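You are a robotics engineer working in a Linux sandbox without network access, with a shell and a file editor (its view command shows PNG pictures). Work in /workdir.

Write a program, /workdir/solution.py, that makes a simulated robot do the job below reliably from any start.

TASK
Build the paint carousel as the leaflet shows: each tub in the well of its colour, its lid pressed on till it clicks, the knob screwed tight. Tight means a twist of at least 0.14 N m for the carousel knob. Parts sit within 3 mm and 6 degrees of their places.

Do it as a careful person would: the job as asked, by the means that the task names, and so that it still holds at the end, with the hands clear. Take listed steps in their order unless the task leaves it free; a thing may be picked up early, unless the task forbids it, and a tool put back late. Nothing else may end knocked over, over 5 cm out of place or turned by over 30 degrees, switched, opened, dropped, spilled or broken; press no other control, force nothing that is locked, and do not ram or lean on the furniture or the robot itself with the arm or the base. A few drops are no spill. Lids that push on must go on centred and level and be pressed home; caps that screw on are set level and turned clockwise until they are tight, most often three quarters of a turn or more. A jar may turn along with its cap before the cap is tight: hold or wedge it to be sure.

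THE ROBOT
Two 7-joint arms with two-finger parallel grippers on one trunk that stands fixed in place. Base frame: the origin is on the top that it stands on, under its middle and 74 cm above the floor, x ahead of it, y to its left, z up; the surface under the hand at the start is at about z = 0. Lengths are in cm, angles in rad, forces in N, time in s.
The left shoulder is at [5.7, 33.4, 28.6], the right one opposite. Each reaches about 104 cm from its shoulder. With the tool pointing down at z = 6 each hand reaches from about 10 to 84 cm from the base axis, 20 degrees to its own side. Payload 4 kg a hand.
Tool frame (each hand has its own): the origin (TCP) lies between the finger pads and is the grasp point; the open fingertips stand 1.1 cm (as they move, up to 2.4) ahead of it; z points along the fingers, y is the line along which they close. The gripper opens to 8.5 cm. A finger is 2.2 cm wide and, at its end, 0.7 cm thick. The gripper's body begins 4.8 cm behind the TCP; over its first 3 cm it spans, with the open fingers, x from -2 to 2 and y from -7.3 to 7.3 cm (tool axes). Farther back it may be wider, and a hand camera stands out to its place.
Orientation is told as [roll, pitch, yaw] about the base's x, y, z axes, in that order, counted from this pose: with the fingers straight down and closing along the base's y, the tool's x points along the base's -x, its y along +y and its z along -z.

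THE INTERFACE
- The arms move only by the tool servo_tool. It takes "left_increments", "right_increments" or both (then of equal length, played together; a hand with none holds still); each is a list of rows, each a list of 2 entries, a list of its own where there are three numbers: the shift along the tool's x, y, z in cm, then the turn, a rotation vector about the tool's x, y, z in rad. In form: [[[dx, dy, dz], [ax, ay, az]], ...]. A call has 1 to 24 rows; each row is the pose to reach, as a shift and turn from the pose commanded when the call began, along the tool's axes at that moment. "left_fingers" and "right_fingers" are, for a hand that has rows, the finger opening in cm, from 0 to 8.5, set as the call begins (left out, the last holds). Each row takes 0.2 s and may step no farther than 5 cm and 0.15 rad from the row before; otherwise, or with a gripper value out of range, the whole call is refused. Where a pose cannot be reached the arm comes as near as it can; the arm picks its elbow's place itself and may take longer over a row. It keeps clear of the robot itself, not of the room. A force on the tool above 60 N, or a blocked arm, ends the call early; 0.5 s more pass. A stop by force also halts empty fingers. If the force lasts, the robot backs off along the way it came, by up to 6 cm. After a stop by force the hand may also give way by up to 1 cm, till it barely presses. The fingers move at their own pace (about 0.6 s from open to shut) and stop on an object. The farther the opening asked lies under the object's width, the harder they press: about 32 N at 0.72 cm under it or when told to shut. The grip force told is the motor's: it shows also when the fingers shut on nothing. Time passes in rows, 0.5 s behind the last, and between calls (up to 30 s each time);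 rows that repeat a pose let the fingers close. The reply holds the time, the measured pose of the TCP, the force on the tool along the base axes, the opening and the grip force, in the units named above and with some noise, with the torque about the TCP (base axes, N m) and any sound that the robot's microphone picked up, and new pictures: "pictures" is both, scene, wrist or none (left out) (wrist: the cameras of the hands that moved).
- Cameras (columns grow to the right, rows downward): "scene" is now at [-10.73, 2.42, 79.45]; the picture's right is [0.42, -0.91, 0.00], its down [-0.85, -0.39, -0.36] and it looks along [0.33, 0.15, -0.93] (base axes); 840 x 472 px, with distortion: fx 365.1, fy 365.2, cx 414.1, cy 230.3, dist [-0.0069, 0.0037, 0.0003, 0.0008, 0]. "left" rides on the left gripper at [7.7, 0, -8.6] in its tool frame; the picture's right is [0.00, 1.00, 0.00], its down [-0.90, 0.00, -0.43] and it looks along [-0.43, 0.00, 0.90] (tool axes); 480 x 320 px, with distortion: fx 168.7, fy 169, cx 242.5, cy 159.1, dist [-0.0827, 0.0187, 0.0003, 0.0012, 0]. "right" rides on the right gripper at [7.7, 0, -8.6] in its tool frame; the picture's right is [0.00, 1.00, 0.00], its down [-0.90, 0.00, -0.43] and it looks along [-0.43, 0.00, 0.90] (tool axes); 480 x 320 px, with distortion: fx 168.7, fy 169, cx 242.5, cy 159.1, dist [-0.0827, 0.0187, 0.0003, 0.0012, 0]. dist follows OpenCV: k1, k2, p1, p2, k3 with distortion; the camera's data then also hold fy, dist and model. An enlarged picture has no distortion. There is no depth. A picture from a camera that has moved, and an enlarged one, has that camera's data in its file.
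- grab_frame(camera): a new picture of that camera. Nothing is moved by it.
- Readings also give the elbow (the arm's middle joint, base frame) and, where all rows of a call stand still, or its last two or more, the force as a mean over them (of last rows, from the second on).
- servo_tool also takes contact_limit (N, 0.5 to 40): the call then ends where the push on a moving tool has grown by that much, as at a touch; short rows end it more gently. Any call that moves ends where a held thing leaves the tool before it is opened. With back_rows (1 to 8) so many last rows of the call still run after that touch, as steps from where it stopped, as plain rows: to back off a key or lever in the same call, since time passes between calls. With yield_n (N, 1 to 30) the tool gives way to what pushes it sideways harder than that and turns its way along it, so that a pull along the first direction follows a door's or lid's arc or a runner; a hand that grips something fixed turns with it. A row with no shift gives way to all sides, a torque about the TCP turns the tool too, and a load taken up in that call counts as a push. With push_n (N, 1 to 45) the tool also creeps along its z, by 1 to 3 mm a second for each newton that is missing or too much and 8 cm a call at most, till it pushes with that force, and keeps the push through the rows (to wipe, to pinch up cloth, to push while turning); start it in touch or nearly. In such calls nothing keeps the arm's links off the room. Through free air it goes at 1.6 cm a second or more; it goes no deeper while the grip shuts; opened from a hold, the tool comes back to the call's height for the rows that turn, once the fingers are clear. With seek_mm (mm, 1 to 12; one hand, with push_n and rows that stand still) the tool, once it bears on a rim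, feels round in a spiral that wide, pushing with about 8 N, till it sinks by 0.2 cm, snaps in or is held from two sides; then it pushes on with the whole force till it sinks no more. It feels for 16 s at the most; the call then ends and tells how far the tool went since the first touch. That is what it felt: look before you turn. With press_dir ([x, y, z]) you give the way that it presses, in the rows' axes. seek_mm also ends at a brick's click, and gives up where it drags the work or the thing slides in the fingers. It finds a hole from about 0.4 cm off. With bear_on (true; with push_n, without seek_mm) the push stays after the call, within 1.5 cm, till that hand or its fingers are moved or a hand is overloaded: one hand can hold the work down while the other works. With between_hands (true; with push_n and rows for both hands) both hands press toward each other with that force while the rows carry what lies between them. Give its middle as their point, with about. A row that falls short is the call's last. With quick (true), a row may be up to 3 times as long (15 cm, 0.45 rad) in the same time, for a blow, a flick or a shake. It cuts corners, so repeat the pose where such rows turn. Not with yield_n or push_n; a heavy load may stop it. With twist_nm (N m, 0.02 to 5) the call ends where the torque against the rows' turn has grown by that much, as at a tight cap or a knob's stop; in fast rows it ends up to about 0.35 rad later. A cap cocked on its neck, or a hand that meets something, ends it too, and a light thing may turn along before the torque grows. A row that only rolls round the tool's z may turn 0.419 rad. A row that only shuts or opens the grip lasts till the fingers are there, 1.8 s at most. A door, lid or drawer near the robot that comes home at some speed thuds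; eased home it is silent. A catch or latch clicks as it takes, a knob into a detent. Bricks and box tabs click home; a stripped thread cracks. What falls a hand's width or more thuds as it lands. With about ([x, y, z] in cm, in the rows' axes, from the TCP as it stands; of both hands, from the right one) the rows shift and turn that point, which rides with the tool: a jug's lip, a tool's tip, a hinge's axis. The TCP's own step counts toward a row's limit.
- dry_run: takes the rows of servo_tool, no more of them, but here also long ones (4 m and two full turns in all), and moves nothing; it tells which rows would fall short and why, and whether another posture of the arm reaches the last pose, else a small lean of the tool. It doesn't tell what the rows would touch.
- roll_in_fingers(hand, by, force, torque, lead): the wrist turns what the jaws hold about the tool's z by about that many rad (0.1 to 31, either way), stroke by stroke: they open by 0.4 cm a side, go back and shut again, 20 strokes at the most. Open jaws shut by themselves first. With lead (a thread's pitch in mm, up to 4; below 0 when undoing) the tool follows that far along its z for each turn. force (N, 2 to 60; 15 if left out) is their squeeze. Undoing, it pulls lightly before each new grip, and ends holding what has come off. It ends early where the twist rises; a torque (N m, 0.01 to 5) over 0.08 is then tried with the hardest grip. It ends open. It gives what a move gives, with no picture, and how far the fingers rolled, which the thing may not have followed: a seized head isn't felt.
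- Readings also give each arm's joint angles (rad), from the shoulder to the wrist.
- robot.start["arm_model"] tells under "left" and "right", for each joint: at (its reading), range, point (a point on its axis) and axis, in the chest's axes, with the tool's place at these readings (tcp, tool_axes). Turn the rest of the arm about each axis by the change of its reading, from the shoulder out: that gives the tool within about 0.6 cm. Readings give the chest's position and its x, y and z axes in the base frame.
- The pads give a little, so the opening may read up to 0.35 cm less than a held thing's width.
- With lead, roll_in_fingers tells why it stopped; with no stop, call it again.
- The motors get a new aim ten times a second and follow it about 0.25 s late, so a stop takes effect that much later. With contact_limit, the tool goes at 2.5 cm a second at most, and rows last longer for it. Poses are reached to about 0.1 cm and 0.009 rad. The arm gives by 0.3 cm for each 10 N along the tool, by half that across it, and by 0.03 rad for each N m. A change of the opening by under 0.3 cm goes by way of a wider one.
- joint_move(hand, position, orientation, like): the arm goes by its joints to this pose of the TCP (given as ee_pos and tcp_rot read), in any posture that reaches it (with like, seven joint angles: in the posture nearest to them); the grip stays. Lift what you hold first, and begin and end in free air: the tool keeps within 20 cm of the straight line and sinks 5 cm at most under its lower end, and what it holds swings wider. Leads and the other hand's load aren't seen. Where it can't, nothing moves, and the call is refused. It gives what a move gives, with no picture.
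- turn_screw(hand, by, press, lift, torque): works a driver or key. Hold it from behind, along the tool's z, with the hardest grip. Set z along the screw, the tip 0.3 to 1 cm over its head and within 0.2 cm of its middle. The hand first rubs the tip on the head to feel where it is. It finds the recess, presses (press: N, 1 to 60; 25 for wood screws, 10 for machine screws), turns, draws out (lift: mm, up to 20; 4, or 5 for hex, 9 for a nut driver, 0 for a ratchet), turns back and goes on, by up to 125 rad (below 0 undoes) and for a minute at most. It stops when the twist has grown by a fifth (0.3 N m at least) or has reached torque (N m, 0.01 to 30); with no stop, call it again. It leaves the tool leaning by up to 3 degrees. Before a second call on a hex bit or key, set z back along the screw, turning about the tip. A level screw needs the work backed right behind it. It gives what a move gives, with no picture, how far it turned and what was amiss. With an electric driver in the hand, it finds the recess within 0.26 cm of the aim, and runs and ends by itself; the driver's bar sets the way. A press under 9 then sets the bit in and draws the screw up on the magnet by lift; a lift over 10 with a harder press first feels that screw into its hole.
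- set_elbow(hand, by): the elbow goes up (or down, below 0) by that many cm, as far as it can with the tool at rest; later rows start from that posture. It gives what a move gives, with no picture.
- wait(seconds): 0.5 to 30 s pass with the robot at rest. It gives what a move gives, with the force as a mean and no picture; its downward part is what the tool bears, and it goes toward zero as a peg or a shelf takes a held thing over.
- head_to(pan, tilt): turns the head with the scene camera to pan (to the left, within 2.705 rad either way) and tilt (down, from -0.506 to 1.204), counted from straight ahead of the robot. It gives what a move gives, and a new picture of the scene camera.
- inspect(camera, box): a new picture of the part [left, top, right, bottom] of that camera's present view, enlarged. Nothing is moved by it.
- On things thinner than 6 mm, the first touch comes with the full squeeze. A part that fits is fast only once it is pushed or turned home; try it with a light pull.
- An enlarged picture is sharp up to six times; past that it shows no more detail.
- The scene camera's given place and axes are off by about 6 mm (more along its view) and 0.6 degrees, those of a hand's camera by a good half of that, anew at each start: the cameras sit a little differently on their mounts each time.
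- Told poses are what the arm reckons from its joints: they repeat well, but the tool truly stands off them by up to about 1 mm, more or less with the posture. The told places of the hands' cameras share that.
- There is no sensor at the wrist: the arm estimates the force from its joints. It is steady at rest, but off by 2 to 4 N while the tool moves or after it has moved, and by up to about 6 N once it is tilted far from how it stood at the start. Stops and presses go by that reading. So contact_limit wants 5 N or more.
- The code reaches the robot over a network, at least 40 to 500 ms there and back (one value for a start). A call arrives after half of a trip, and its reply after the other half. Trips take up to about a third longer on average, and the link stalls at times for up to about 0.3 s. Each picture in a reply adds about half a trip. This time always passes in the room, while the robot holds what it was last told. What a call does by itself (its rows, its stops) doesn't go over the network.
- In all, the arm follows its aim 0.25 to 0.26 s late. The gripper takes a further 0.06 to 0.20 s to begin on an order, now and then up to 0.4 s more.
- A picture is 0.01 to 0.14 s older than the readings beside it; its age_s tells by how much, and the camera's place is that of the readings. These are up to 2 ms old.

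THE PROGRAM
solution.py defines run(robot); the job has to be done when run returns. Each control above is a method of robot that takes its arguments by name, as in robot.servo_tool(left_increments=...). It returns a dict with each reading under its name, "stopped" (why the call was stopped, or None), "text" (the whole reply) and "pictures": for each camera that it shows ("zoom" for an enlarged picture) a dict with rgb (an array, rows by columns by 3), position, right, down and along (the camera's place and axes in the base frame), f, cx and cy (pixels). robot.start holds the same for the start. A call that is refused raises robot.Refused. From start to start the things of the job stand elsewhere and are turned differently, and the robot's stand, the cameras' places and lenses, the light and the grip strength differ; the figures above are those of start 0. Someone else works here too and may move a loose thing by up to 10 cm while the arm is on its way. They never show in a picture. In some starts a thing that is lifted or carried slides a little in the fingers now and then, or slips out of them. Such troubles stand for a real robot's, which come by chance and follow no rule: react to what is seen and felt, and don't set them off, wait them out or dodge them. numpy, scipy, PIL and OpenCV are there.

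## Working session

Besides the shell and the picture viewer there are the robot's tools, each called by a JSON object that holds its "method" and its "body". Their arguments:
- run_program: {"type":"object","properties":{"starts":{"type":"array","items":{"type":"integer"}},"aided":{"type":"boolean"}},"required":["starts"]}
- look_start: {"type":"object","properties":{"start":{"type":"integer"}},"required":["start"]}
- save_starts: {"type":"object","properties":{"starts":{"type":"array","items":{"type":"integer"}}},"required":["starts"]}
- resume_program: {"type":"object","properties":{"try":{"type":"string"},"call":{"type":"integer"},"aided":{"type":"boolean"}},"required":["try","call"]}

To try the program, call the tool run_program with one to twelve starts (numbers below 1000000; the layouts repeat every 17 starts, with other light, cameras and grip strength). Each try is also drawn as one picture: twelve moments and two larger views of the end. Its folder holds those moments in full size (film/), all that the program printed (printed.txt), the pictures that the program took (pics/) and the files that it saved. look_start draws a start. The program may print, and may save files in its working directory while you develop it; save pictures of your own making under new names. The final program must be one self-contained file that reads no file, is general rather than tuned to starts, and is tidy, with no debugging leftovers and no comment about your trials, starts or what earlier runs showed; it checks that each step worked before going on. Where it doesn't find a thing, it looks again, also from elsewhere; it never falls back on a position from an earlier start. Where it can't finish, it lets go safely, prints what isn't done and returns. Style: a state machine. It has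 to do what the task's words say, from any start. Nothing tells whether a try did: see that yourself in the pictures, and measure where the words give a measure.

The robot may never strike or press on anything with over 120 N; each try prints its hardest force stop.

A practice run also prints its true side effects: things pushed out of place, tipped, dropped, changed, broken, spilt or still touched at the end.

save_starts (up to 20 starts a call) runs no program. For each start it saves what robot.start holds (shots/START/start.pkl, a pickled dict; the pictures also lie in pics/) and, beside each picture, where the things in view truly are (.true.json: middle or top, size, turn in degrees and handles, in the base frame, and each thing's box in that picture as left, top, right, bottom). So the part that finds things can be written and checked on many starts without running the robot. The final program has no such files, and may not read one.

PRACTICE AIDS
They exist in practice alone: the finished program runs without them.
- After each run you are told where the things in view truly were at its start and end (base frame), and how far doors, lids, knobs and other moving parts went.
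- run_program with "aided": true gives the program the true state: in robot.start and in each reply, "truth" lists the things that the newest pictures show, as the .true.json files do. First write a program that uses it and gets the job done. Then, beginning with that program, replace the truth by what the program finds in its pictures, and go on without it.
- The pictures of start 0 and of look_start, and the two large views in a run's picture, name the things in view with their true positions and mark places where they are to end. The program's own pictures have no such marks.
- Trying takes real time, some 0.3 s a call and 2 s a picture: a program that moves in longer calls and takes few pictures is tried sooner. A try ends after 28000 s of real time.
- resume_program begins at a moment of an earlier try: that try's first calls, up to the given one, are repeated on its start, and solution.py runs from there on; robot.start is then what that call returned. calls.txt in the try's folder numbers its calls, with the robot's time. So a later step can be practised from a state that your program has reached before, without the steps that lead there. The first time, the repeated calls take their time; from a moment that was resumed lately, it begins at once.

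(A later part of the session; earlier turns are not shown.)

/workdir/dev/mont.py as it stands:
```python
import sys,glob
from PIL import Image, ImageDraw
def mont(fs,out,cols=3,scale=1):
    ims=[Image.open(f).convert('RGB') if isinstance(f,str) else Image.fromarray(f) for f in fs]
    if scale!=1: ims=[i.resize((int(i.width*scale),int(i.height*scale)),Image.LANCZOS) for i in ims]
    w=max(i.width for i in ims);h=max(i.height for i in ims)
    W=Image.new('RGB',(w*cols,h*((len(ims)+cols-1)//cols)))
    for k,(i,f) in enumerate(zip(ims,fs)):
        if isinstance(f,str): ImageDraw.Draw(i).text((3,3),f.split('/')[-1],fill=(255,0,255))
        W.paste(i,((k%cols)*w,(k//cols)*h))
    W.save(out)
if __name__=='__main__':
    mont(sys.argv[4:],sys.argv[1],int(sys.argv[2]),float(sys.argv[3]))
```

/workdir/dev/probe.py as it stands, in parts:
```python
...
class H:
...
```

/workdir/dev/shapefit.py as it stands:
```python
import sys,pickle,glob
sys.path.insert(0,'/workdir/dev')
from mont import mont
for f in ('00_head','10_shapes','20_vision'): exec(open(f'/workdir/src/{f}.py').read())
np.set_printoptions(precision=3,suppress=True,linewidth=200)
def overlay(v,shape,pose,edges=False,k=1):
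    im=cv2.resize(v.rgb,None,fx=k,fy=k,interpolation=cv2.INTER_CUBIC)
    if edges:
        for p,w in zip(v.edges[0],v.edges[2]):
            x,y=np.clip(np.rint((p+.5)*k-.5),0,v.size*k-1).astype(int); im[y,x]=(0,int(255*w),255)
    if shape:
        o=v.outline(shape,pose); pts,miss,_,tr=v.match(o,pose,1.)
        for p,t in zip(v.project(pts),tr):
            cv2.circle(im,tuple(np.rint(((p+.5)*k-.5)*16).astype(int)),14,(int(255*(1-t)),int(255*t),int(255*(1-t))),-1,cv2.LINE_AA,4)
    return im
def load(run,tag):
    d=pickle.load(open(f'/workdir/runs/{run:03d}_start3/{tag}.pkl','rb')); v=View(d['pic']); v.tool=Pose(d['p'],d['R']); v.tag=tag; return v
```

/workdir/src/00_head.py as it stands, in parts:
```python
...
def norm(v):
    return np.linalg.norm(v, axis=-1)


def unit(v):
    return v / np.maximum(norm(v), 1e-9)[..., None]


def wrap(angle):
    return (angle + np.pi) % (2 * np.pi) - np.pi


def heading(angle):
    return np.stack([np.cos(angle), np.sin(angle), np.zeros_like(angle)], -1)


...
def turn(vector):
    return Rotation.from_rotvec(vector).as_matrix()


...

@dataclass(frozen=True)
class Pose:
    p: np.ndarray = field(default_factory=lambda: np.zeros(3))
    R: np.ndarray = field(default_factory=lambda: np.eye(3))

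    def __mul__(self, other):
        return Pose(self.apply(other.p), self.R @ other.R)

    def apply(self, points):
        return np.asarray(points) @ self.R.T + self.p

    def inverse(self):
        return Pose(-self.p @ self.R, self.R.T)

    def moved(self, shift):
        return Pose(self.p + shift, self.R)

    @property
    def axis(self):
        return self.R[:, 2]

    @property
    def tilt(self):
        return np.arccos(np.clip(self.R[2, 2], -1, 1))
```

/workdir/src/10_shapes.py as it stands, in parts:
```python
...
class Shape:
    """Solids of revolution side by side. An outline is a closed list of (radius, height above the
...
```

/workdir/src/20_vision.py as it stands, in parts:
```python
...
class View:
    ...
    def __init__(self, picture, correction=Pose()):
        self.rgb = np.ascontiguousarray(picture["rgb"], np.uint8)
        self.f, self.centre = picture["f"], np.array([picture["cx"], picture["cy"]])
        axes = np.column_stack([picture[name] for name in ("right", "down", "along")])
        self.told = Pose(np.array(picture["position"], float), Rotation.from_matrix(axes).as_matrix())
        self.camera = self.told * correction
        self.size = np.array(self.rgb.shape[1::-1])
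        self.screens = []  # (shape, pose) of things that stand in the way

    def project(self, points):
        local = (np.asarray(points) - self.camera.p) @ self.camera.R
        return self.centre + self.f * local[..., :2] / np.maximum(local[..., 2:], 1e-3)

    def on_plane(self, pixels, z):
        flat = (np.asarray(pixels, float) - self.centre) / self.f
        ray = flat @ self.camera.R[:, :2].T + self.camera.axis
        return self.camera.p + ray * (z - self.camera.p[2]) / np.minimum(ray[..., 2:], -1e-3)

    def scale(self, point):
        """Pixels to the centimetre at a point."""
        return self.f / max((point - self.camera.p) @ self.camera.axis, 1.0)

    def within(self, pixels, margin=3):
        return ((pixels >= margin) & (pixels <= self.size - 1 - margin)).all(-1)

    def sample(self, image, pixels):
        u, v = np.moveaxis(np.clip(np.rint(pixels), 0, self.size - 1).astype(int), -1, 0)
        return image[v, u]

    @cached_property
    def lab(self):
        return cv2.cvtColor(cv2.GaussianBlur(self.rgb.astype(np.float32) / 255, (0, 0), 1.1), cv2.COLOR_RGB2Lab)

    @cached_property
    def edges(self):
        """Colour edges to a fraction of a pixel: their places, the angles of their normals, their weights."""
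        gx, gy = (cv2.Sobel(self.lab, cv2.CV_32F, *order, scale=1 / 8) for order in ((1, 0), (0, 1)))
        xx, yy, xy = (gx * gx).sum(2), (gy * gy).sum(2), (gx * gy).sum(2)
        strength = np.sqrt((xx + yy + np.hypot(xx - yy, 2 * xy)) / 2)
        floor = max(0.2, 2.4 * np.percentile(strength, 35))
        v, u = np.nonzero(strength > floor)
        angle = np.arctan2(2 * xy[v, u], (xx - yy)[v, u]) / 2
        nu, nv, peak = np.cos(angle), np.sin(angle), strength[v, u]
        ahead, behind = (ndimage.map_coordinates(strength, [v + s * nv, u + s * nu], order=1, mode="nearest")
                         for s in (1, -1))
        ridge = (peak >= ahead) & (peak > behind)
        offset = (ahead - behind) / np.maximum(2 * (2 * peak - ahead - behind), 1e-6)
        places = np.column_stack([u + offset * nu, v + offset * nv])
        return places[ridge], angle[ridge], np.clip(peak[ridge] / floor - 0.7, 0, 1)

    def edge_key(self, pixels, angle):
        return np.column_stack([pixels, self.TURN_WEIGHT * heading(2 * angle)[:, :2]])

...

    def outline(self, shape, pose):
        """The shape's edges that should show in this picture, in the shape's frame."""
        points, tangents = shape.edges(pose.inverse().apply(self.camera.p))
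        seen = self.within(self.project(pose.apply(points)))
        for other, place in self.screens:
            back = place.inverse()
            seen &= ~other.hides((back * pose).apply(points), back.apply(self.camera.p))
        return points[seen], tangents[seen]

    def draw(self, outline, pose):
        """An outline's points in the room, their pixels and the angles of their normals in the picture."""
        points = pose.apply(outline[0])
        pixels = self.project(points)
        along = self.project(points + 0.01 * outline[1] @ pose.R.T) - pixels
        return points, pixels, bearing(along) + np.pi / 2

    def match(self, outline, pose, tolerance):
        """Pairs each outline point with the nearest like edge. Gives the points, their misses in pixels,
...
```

View /workdir/pics/a.png

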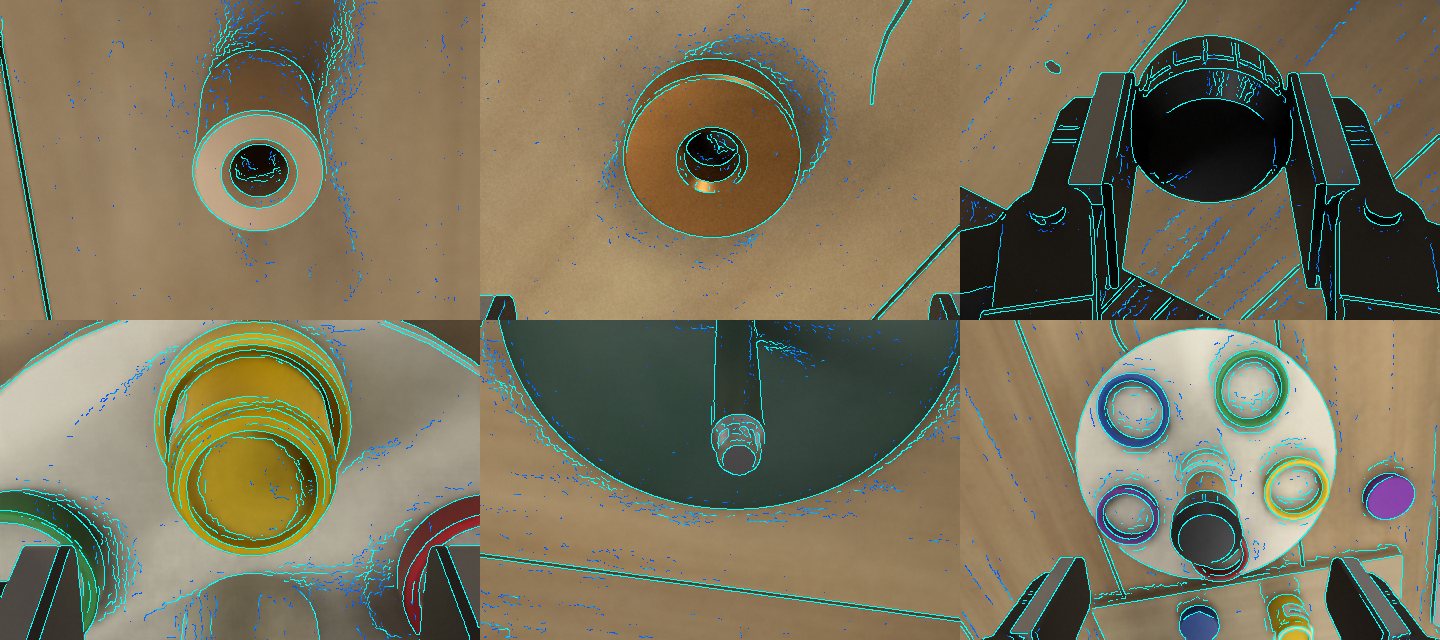

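```bash
cd /workdir; python3 - <<'E'
s=open('src/20_vision.py').read()
s=s.replace('np.array([picture["cx"], picture["cy"]])','np.array([picture["cx"], picture["cy"]]) - 0.5')
old=s[s.index('        ahead, behind = (ndimage'):s.index('    def edge_key')]
new='''        ahead, behind, *flanks = (ndimage.map_coordinates(strength, [v + s * nv, u + s * nu], order=1, mode="nearest")
                                  for s in (1, -1, 3, -3))
        weight = np.clip(2 * (peak - 1.3 * np.minimum(*flanks)) / floor - 0.7, 0, 1)  # soft shadows get none
        ridge = (peak >= ahead) & (peak > behind) & (weight > 0.1)
        offset = (ahead - behind) / np.maximum(2 * (2 * peak - ahead - behind), 1e-6)
        return np.column_stack([u + offset * nu, v + offset * nv])[ridge], angle[ridge], weight[ridge]

'''
s=s.replace(old,new)
s=s.replace('''    def outline(self, shape, pose):''','''    @cached_property
    def edge_distances(self):
        """For each of eight edge directions, every pixel's distance to such an edge."""
        places, angle, weight = self.edges
        u, v = np.clip(np.rint(places), 0, self.size - 1).astype(int).T
        maps = []
        for k in range(8):
            like = (abs(wrap(2 * angle - k * np.pi / 4)) < 0.62) & (weight > 0.6)
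            blank = np.ones(self.rgb.shape[:2], np.uint8)
            blank[v[like], u[like]] = 0
            maps.append(cv2.distanceTransform(blank, cv2.DIST_L2, 3))
        return np.minimum(np.stack(maps), 50)

    def outline(self, shape, pose):''')
s+='''@dataclass
class Fit:
    pose: Pose
    support: float  # the share of the expected edges that were found
    length: float  # centimetres of expected edge in a picture
    camera_error: Pose = None

    @property
    def merit(self):
        return (self.support - 0.3) * self.length


def slide(shape, pose, view, span):
    """Shifts a pose across the picture, at its own height and by up to `span` cm, to where its edges fit best."""
    outline = view.outline(shape, pose)
    if len(outline[0]) < 12:
        return Fit(pose, 0.0, 0.0)
    _, pixels, angle = view.draw([part[::1 + len(part) // 200] for part in outline], pose)
    layer = np.rint(angle / (np.pi / 8)).astype(int) % 8
    shift, step, count = np.zeros(2), max(1.0, 0.1 * view.scale(pose.p)), 0
    for step, count in ((step, int(span * view.scale(pose.p) / step) + 1), (step / 3, 3)):
        shifts = shift + step * (np.indices([2 * count + 1] * 2).reshape(2, -1).T - count)
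        u, v = np.moveaxis(np.clip(np.rint(pixels + shifts[:, None]), 0, view.size - 1).astype(int), -1, 0)
        scores = (1 / (1 + (view.edge_distances[layer, v, u] / (0.7 + 0.7 * step))**2)).mean(1)
        shift = shifts[scores.argmax()]
    place = view.on_plane(view.project(pose.p) + shift, pose.p[2])
    return Fit(Pose(place, pose.R), scores.max(), len(outline[0]) * shape.step)


def refine(shape, pose, views, spread, frame=np.eye(3), start=4.0, camera_spread=None):
    """Fits a pose to the edges of some pictures. `spread` tells how far it may be off: three shifts and
    three turns along the axes of `frame`. With `camera_spread`, the error of the camera's mount is fitted too."""
    guess, cameras, error = pose, [view.camera for view in views], np.zeros(6)
    hold = np.zeros((12, 12))
    hold[:6, :6] = np.kron(np.eye(2), frame.T) / np.array(spread)[:, None]
    hold[6:, 6:] = np.diag(1 / np.array(camera_spread or [1e-6] * 6))
    for index, tolerance in enumerate([*np.geomspace(start, 1.0, 8), 1.0, 1.0]):
        if index % 5 == 0:
            outlines = [view.outline(shape, pose) for view in views]
        strayed = np.r_[pose.p - guess.p, Rotation.from_matrix(pose.R @ guess.R.T).as_rotvec(), error]
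        rows, misses, trusts = [hold], [hold @ strayed], []
        for view, outline in zip(views, outlines):
            if len(outline[0]) < 12 or len(view.edges[0]) == 0:
                continue
            points, miss, slope, trust = view.match(outline, pose, tolerance)
            weight = np.sqrt(trust * min(1, 60 / len(trust))) / (0.5 * tolerance)
            axes, lever = view.camera.R, points - view.camera.p
            rows.append(weight[:, None] * np.hstack([slope, np.cross(points - pose.p, slope),
                                                     -slope @ axes, -np.cross(lever, slope) @ axes]))
            misses.append(weight * miss)
            trusts.append(trust)
        if not trusts:
            return Fit(pose, 0.0, 0.0, Pose())
        change = -np.linalg.lstsq(np.vstack(rows), np.concatenate(misses), rcond=None)[0]
        pose, error = Pose(pose.p + change[:3], turn(change[3:6]) @ pose.R), error + change[6:]
        camera_error = Pose(error[:3], turn(error[3:]))
        if camera_spread:
            for view, camera in zip(views, cameras):
                view.camera = camera * camera_error
    trust = np.concatenate(trusts)
    return Fit(pose, trust.mean(), len(trust) * shape.step / len(trusts), camera_error)


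'''
s=s.replace("shift, step, count = np.zeros(2), max(1.0, 0.1 * view.scale(pose.p)), 0","shift, step = np.zeros(2), max(1.0, 0.1 * view.scale(pose.p))")
open('src/20_vision.py','w').write(s)
E
cat > dev/profiles.py <<'E'
exec(open('/workdir/dev/shapefit.py').read())
M={}
M['foot']=(dict(R=6.5,h=.45,rp=.5,zs=10.1,rt=.3),lambda R,h,rp,zs,rt:Shape([(0,0),(R,0),(R,h),(4,1.2),(rp,1.8),(rp,zs),(.4,zs+.1),(.4,11),(rt,11.1),(0,11.1)]))
M['tt']=(dict(R=8.3,t=.8,rh=1.6,b=.55,rw=5.8,wo=2.05,wt=1.8,wm=1.9,wi=1.73,wz=1.63),lambda R,t,rh,b,rw,wo,wt,wm,wi,wz:Shape([(b,0),(R,0),(R,t),(rh,t),(rh,3.6),(b,3.6)],*[([(wi,t),(wo,t),(wo,wt),(wm,wt),(wi,wz)],rw*heading(np.array(k*2*np.pi/5))) for k in range(5)],step=.35))
M['tub']=(dict(R=1.6,c=.12,zs=3.12,rs=1.52,zn=3.2,rn=1.42,zt=3.7,rt=1.32,ri=1.2,zp=3.45),lambda R,c,zs,rs,zn,rn,zt,rt,ri,zp:Shape([(0,0),(R-c,0),(R,c),(R,zs),(rs,zn),(rn,zn),(rn,zt),(rt,3.8),(ri,3.8),(ri,zp),(0,zp)]))
M['lid']=(dict(R=1.73,ri=1.47,zi=.15,rm=1.6,zc=.7,zt=1.0,rt=1.65),lambda R,ri,zi,rm,zc,zt,rt:Shape([(0,zc),(ri,zc),(ri,zi),(rm,0),(R,0),(R,zt),(rt,1.1),(0,1.1)]))
M['knob']=(dict(R=1.6,b=.42,zt=1.3,rt=1.2),lambda R,b,zt,rt:Shape([(0,1),(b,1),(b,0),(R,0),(R,zt),(rt,1.8),(0,1.8)]))
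M['ring']=(dict(R=1.7,c=.08,rm=.7,b=.55,d=.15),lambda R,c,rm,b,d:Shape([(rm,0),(R-c,0),(R,c),(R,1.1-c),(R-c,1.1),(rm,1.1),(b,1.1-d),(b,d)]))
M['grip']=(dict(R=1.2,c=.1,rm=.7,b=.55,d=.15),lambda R,c,rm,b,d:Shape([(rm,0),(R-c,0),(R,c),(R,3.6-c),(R-c,3.6),(rm,3.6),(b,3.6-d),(b,d)]))
def mk(n): return M[n][1](**M[n][0])
def fitprofile(n,groups,fixed=(),its=8,spread=(.2,.2,.2,.03,.03,.1)):
    P=M[n][0]; keys=[k for k in P if k not in fixed]; P0=dict(P)
    for it in range(its):
        sh=mk(n); tol=max(1,2.5-.4*it)
        if it==0:
            for g in groups: g[0]=refine(sh,g[0],g[1],spread,start=12).pose
        K=len(keys); N=K+6*len(groups); H=np.zeros((N,N)); b=np.zeros(N)
        H[range(K),range(K)]=1/.05**2; b[:K]=[(P[k]-P0[k])/.05**2 for k in keys]
        H[range(K,N),range(K,N)]=100
        dF=[(M[n][1](**{**P,k:P[k]+1e-3}).faces-sh.faces)/1e-3 for k in keys]
        for gi,g in enumerate(groups):
            for v in g[1]:
                o=v.outline(sh,g[0]); pts,miss,sl,tr=v.match(o,g[0],tol)
                q=o[0]; F=sh.faces; rad=q[:,None,:2]-F[:,:2]; d=np.hypot(norm(rad)-F[:,2],q[:,2:]-F[:,3])
                wall=o[1][:,2]>.9
                d[wall]=(abs(norm(rad)-F[:,2])+(F[:,4]!=0)+(q[:,2:]<F[:,3])+(q[:,2:]>F[:,3]+F[:,5]))[wall]
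                j=d.argmin(1); u=unit(rad[np.arange(len(q)),j]); sll=sl@g[0].R
                J=np.zeros((len(q),N))
                for a,D in enumerate(dF): J[:,a]=(sll[:,:2]*(D[j,:2]+u*D[j,2:3])).sum(1)+sll[:,2]*D[j,3]
                J[:,K+6*gi:K+6*gi+6]=np.hstack([sl,np.cross(pts-g[0].p,sl)])
                H+=J.T@(tr[:,None]*J); b+=J.T@(tr*miss)
        x=-np.linalg.solve(H,b)
        for a,k in enumerate(keys): P[k]+=x[a]
        for gi,g in enumerate(groups): c=x[K+6*gi:K+6*gi+6]; g[0]=Pose(g[0].p+c[:3],turn(c[3:])@g[0].R)
    print(n,{k:round(float(v),3) for k,v in P.items()})
    for g in groups: print('   ',g[0].p,round(np.degrees(g[0].tilt),2),[(v.tag,round(refine(mk(n),g[0],[v],[1e-4]*6,start=1).support,2)) for v in g[1]])
    return [overlay(v,mk(n),g[0]) for g in groups for v in g[1]]
Rz=lambda a:turn(UP*np.radians(a))
fv=[load(3,t+str(i)) for t in ('foot','post') for i in range(3)]
fp=Pose(np.array([35.8,3.7,5.55])); C=Pose()
for k in range(3):
    f=refine(mk('foot'),fp,fv,[.5,.5,.001,1e-4,1e-4,1e-4],start=14 if k==0 else 3,camera_spread=[.3]*3+[.01]*3); C=C*f.camera_error; fp=f.pose
    print(f.pose.p,f.support,C.p,Rotation.from_matrix(C.R).as_rotvec())
    ims=fitprofile('foot',[[fp,fv]],fixed=('R',))
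print('mount',(fv[0].tool.inverse()*fv[0].camera).p,(fv[0].tool.inverse()*fv[0].camera).axis)
def L(run,*tags):
    vs=[load(run,t) for t in tags]
    for v in vs: v.camera=v.told*C
    return vs
def P(x,y,z,R=np.eye(3)): return Pose(np.array([x,y,z]),R)
def one(n,v,p): return [slide(mk(n),p,v,1).pose,[v]]
def side(n,v,p):
    # slide in a frame where the picture plane is level
    T=Pose(R=np.diag([1.,-1,-1]))*v.camera.inverse(); c=v.camera; v.camera=T*c; q=T.inverse()*slide(mk(n),T*p,v,1).pose; v.camera=c; return [q,[v]]
under=turn([-.7,0,0])
out=[ims[3]]
out+=fitprofile('tt',[[P(37.6,23.9,2.7,Rz(-91)),L(3,'turntable0','turntable1')+L(4,'tt_far','tt_near')],[P(35.8,3.7,4.7,Rz(-92)),L(9,'car0','car1','car2','car3','knobon0','knobon1','knobon2','knobon3','yellowwell_over')]],fixed=('R',))[-2:]
out+=fitprofile('tub',[[P(39.9,-10.9,2.8),L(3,'tub0','tub1')+L(9,'yellowtub_far','yellowtub_near')],side('tub',load(10,'tub_side'),P(35,15,28.6)),side('tub',load(10,'tub_under'),P(35,14.1,28.9,under))],fixed=('R',))[::3]
out+=fitprofile('lid',[[P(32.2,-10.7,1.45),L(3,'lid0','lid1')+L(10,'lid_near')],[P(37.6,-19.1,1.45),L(9,'yellowlid_far','yellowlid_near')],side('lid',load(10,'lid_side'),P(35,15,27.9)),side('lid',load(10,'lid_under'),P(35,13.65,28.4,under))])[::3]
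out+=fitprofile('knob',[[P(28.2,44,.9),L(3,'knob0','knob1')+L(10,'knob_near')],[P(35.8,3.7,11.2),L(9,'knobon0','knobon1','knobon2','knobon3')],side('knob',load(10,'knob_under'),P(35,13.75,28.5,under))])[3:4]
out+=fitprofile('grip',[[P(20.8,9.4,1.8),L(3,'grip0','grip1')+L(5,'grip_near')],one('grip',L(5,'grip_held')[0],P(20.8,9.4,17.6))],fixed=('R',))[-1:]
out+=fitprofile('ring',[one('ring',load(4,'ring_far'),P(15.4,18.1,.55)),one('ring',load(4,'ring_near'),P(15.4,18.1,.55)),one('ring',load(4,'ring_held'),P(15.4,18.1,18.1))],fixed=('R',))[-1:]
mont(out,'/workdir/pics/a.png',4)
E
time python3 dev/profiles.py
```

```text
[35.858  3.586  5.55 ] 0.6262754669143675 [-0.184 -0.827 -0.061] [-0.044 -0.001  0.001]
foot {'R': 6.5, 'h': 0.42, 'rp': 0.501, 'zs': 10.165, 'rt': 0.367}
    [35.858  3.583  5.565] 0.08 [('foot0', np.float64(0.71)), ('foot1', np.float64(0.73)), ('foot2', np.float64(0.71)), ('post0', np.float64(0.62)), ('post1', np.float64(0.57)), ('post2', np.float64(0.6))]
[35.858  3.586  5.55 ] 0.6766860739333302 [-0.186 -0.796 -0.038] [-0.042 -0.001  0.   ]
foot {'R': 6.5, 'h': 0.388, 'rp': 0.501, 'zs': 10.181, 'rt': 0.369}
    [35.858  3.583  5.569] 0.08 [('foot0', np.float64(0.71)), ('foot1', np.float64(0.73)), ('foot2', np.float64(0.71)), ('post0', np.float64(0.63)), ('post1', np.float64(0.58)), ('post2', np.float64(0.61))]
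[35.858  3.586  5.55 ] 0.6775176153799495 [-0.187 -0.768 -0.01 ] [-0.041 -0.001  0.   ]
foot {'R': 6.5, 'h': 0.354, 'rp': 0.5, 'zs': 10.183, 'rt': 0.368}
    [35.858  3.583  5.573] 0.08 [('foot0', np.float64(0.71)), ('foot1', np.float64(0.73)), ('foot2', np.float64(0.71)), ('post0', np.float64(0.63)), ('post1', np.float64(0.58)), ('post2', np.float64(0.61))]
mount [ 8.288 -0.295 -8.294] [-0.467 -0.001  0.884]
tt {'R': 8.3, 't': 0.826, 'rh': 1.633, 'b': 0.395, 'rw': 5.829, 'wo': 1.989, 'wt': 1.804, 'wm': 1.893, 'wi': 1.736, 'wz': 1.494}
    [37.713 23.753  2.446] 2.72 [('turntable0', np.float64(0.27)), ('turntable1', np.float64(0.29)), ('tt_far', np.float64(0.16)), ('tt_near', np.float64(0.13))]
    [35.856  3.633  4.09 ] 0.65 [('car0', np.float64(0.41)), ('car1', np.float64(0.37)), ('car2', np.float64(0.39)), ('car3', np.float64(0.43)), ('knobon0', np.float64(0.32)), ('knobon1', np.float64(0.34)), ('knobon2', np.float64(0.31)), ('knobon3', np.float64(0.31)), ('yellowwell_over', np.float64(0.09))]
tub {'R': 1.6, 'c': 0.151, 'zs': 3.198, 'rs': 1.519, 'zn': 3.136, 'rn': 1.412, 'zt': 3.7, 'rt': 1.323, 'ri': 1.178, 'zp': 3.399}
    [ 39.916 -10.853   2.386] 0.26 [('tub0', np.float64(0.18)), ('tub1', np.float64(0.17)), ('yellowtub_far', np.float64(0.18)), ('yellowtub_near', np.float64(0.16))]
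    [35.168 15.254 28.317] 0.38 [('tub_side', np.float64(0.58))]
    [35.202 14.406 28.634] 39.91 [('tub_under', np.float64(0.66))]
lid {'R': 1.707, 'ri': 1.457, 'zi': 0.142, 'rm': 1.597, 'zc': 0.653, 'zt': 1.069, 'rt': 1.692}
    [ 32.293 -10.78    1.235] 4.93 [('lid0', np.float64(0.21)), ('lid1', np.float64(0.19)), ('lid_near', np.float64(0.21))]
    [ 37.643 -19.247   1.023] 15.0 [('yellowlid_far', np.float64(0.53)), ('yellowlid_near', np.float64(0.2))]
    [35.076 14.82  27.343] 0.87 [('lid_side', np.float64(0.39))]
    [35.223 13.81  27.792] 39.72 [('lid_under', np.float64(0.65))]
knob {'R': 1.657, 'b': 0.447, 'zt': 1.349, 'rt': 1.249}
    [28.261 43.936  1.055] 2.33 [('knob0', np.float64(0.24)), ('knob1', np.float64(0.19)), ('knob_near', np.float64(0.11))]
    [35.868  3.602 11.175] 2.97 [('knobon0', np.float64(0.23)), ('knobon1', np.float64(0.27)), ('knobon2', np.float64(0.17)), ('knobon3', np.float64(0.23))]
    [35.204 14.864 28.192] 41.03 [('knob_under', np.float64(0.63))]
grip {'R': 1.2, 'c': 0.059, 'rm': 0.679, 'b': 0.531, 'd': 0.153}
    [20.844  9.268  1.757] 1.14 [('grip0', np.float64(0.12)), ('grip1', np.float64(0.12)), ('grip_near', np.float64(0.11))]
    [20.953  8.757 17.057] 2.17 [('grip_held', np.float64(0.75))]
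ring {'R': 1.7, 'c': 0.058, 'rm': 0.683, 'b': 0.533, 'd': 0.164}
    [15.595 18.176  0.168] 0.82 [('ring_far', np.float64(0.78))]
    [15.592 18.136  0.16 ] 0.84 [('ring_near', np.float64(0.78))]
    [15.389 18.004 17.704] 0.99 [('ring_held', np.float64(0.73))]
real	0m4.094s
user	0m5.242s
sys	0m0.160s
```

View /workdir/pics/a.png

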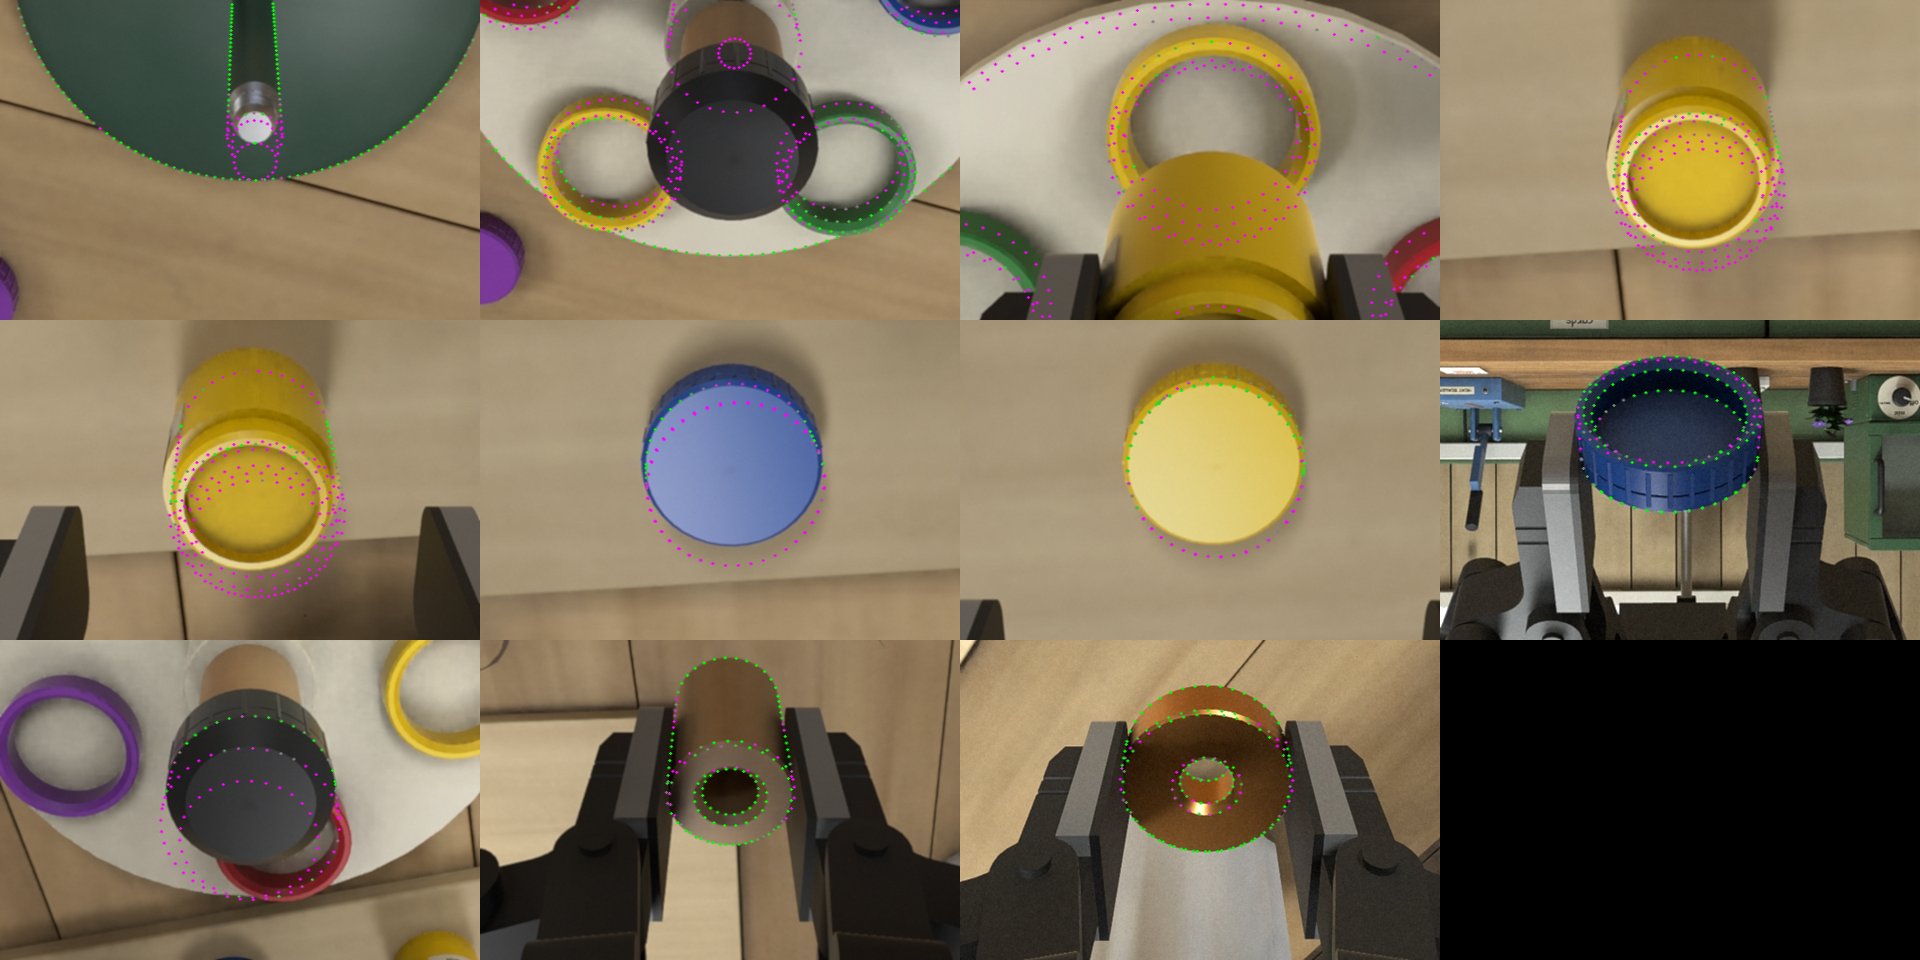

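```bash
cd /workdir; python3 - <<'E'
s=open('dev/profiles.py').read()
a=s.index("fv=[load(3,t");b=s.index("print('mount'")
s=s[:a]+'''from scipy.optimize import least_squares
obs=[]
for gi,(n,p,vs) in enumerate((('foot',(35.8,3.7,5.55),[(3,'foot0'),(3,'foot1'),(3,'foot2')]),('tub',(39.9,-10.9,2.8),[(3,'tub0'),(3,'tub1'),(9,'yellowtub_near')]),('lid',(32.2,-10.7,1.45),[(3,'lid0'),(3,'lid1'),(10,'lid_near')]),('grip',(20.8,9.4,1.8),[(3,'grip0'),(3,'grip1'),(5,'grip_near')]),('knob',(35.8,3.7,11.17),[(9,f'knobon{i}') for i in range(4)]))):
    for a in vs:
        v=load(*a); f=slide(mk(n),Pose(np.array(p)),v,1); f=refine(mk(n),f.pose,[v],[.3,.3,.3,.01,.01,1e-4]); obs.append((gi,v.told,v.told.inverse().apply(f.pose.p),p[2])); 
def res(x):
    C=Pose(x[:3],turn(x[3:6])); out=[x[:3]/.3,x[3:6]/.006]
    for gi,t,q,z in obs:
        e=(t*C).inverse().apply([x[6+2*gi],x[7+2*gi],z]); out.append(np.r_[(e[:2]-q[:2]*e[2]/q[2])/.03,(e[2]-q[2])/.3])
    return np.concatenate(out)
x=least_squares(res,np.zeros(16)).x; print(x, np.abs(res(x)).max())
C=Pose(x[:3],turn(x[3:6]))
fv=[load(3,t+str(i)) for t in ('foot','post') for i in range(3)]
for v in fv: v.camera=v.told*C
ims=fitprofile('foot',[[Pose(np.array([35.8,3.7,5.55])),fv]],fixed=('R',))
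'''+s[b:]
s=s.replace("round(refine(mk(n),g[0],[v],[1e-4]*6,start=1).support,2)","round(float(refine(mk(n),g[0],[v],[1e-4]*6,start=1).support),2)")
s=s.replace("""            for g in groups: g[0]=refine(sh,g[0],g[1],spread,start=12).pose
""","""            for g in groups: g[0]=refine(sh,g[0],g[1],spread,start=8).pose; print('   joint',g[0].p,np.degrees(g[0].tilt))
            groups=[[refine(sh,g[0],[v],[.05]*3+[.003]*3,start=4).pose,[v]] for g in groups for v in g[1]]
""").replace("H[range(K,N),range(K,N)]=100","H[range(K,N),range(K,N)]=np.tile([100,100,3e5,3e6,3e6,100],len(groups))")
s=s.replace("    for g in groups: print('   ',g[0].p,round(np.degrees(g[0].tilt),2),[(v.tag,round(float(refine(mk(n),g[0],[v],[1e-4]*6,start=1).support),2)) for v in g[1]])","    print('   ',[(g[1][0].tag,round(float(f.support),2),round(float(f.pose.p[2]),2),round(float(np.degrees(f.pose.tilt)),1)) for g in groups for f in [refine(mk(n),g[0],g[1],[1]*3+[.1]*3,start=2)]])")
open('dev/profiles.py','w').write(s)
E
python3 dev/profiles.py
```

```text
[ -0.147   0.393  -0.218  -0.006  -0.002  -0.001  35.855   3.581  40.01  -10.968  32.312 -10.766  20.866   9.307  35.88    3.584] 1.3111938246395936
   joint [35.861  3.587  5.762] 0.07471326203635717
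foot {'R': 6.5, 'h': 0.473, 'rp': 0.482, 'zs': 10.132, 'rt': 0.299}
    [('foot0', 0.81, 5.68, 0.6), ('foot1', 0.86, 5.67, 0.7), ('foot2', 0.79, 5.65, 0.6), ('post0', 0.82, 5.76, 0.5), ('post1', 0.81, 5.77, 0.6), ('post2', 0.76, 5.76, 0.5)]
mount [ 7.329 -0.255 -8.982] [-0.435 -0.003  0.9  ]
   joint [37.689 23.836  2.651] 0.27797893457523654
   joint [35.88   3.633  4.521] 0.4550165740996768
tt {'R': 8.3, 't': 0.786, 'rh': 1.622, 'b': 0.52, 'rw': 5.828, 'wo': 2.041, 'wt': 1.725, 'wm': 1.901, 'wi': 1.673, 'wz': 1.562}
    [('turntable0', 0.67, 2.52, 0.1), ('turntable1', 0.7, 2.55, 0.0), ('tt_far', 0.6, 2.52, 0.5), ('tt_near', 0.51, 2.51, 0.5), ('car0', 0.59, 4.55, 0.3), ('car1', 0.61, 4.54, 0.3), ('car2', 0.6, 4.55, 0.2), ('car3', 0.6, 4.54, 0.2), ('knobon0', 0.57, 4.5, 0.3), ('knobon1', 0.59, 4.49, 0.3), ('knobon2', 0.57, 4.55, 0.6), ('knobon3', 0.57, 4.54, 0.4), ('yellowwell_over', 0.45, 4.58, 0.2)]
   joint [ 39.964 -10.912   2.708] 1.8287144305915515
   joint [35.169 15.277 28.325] 0.16901252185449045
   joint [35.199 14.473 28.647] 40.056278913043926
tub {'R': 1.6, 'c': 0.154, 'zs': 3.164, 'rs': 1.52, 'zn': 3.195, 'rn': 1.432, 'zt': 3.679, 'rt': 1.346, 'ri': 1.197, 'zp': 3.518}
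    [('tub0', 0.82, 2.63, 0.5), ('tub1', 0.77, 2.62, 0.6), ('yellowtub_far', 0.81, 2.61, 0.4), ('yellowtub_near', 0.84, 2.64, 0.5), ('tub_side', 0.5, 28.32, 0.4), ('tub_under', 0.66, 28.63, 40.0)]
   joint [ 32.316 -10.772   1.472] 0.4479861665800676
   joint [ 37.714 -19.177   1.47 ] 0.4808393137215158
   joint [35.092 14.976 27.344] 0.9470657688763042
   joint [35.218 13.699 27.807] 39.21162884823412
lid {'R': 1.737, 'ri': 1.449, 'zi': 0.117, 'rm': 1.587, 'zc': 0.62, 'zt': 0.956, 'rt': 1.649}
    [('lid0', 0.89, 1.49, 0.8), ('lid1', 0.81, 1.46, 0.3), ('lid_near', 0.89, 1.45, 0.6), ('yellowlid_far', 0.88, 1.51, 0.6), ('yellowlid_near', 0.89, 1.45, 0.5), ('lid_side', 0.43, 27.33, 1.3), ('lid_under', 0.54, 27.82, 39.0)]
   joint [28.287 43.937  0.931] 0.4156373200962622
   joint [35.878  3.582 11.181] 0.28736449631104616
   joint [35.19  14.168 28.215] 40.861551411877365
knob {'R': 1.587, 'b': 0.438, 'zt': 1.375, 'rt': 1.197}
    [('knob0', 0.92, 0.89, 0.3), ('knob1', 0.82, 0.87, 0.3), ('knob_near', 0.89, 0.86, 0.6), ('knobon0', 0.88, 11.07, 0.5), ('knobon1', 0.79, 11.03, 0.4), ('knobon2', 0.89, 11.08, 0.6), ('knobon3', 0.91, 11.07, 0.5), ('knob_under', 0.58, 28.19, 41.2)]
   joint [20.861  9.312  1.788] 0.32035143387335896
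   joint [20.966  9.297 17.498] 1.0183154314712517
grip {'R': 1.2, 'c': 0.059, 'rm': 0.683, 'b': 0.527, 'd': 0.15}
    [('grip0', 0.88, 1.69, 0.1), ('grip1', 0.8, 1.71, 0.2), ('grip_near', 0.9, 1.72, 0.0), ('grip_held', 0.75, 17.47, 0.7)]
   joint [15.608 18.159  0.211] 0.6409154587581435
   joint [15.606 18.114  0.207] 0.5157016485758014
   joint [15.413 17.968 17.766] 0.9590669356184361
ring {'R': 1.7, 'c': 0.062, 'rm': 0.682, 'b': 0.532, 'd': 0.167}
    [('ring_far', 0.78, 0.19, 0.7), ('ring_near', 0.8, 0.19, 0.5), ('ring_held', 0.73, 17.72, 1.0)]
```

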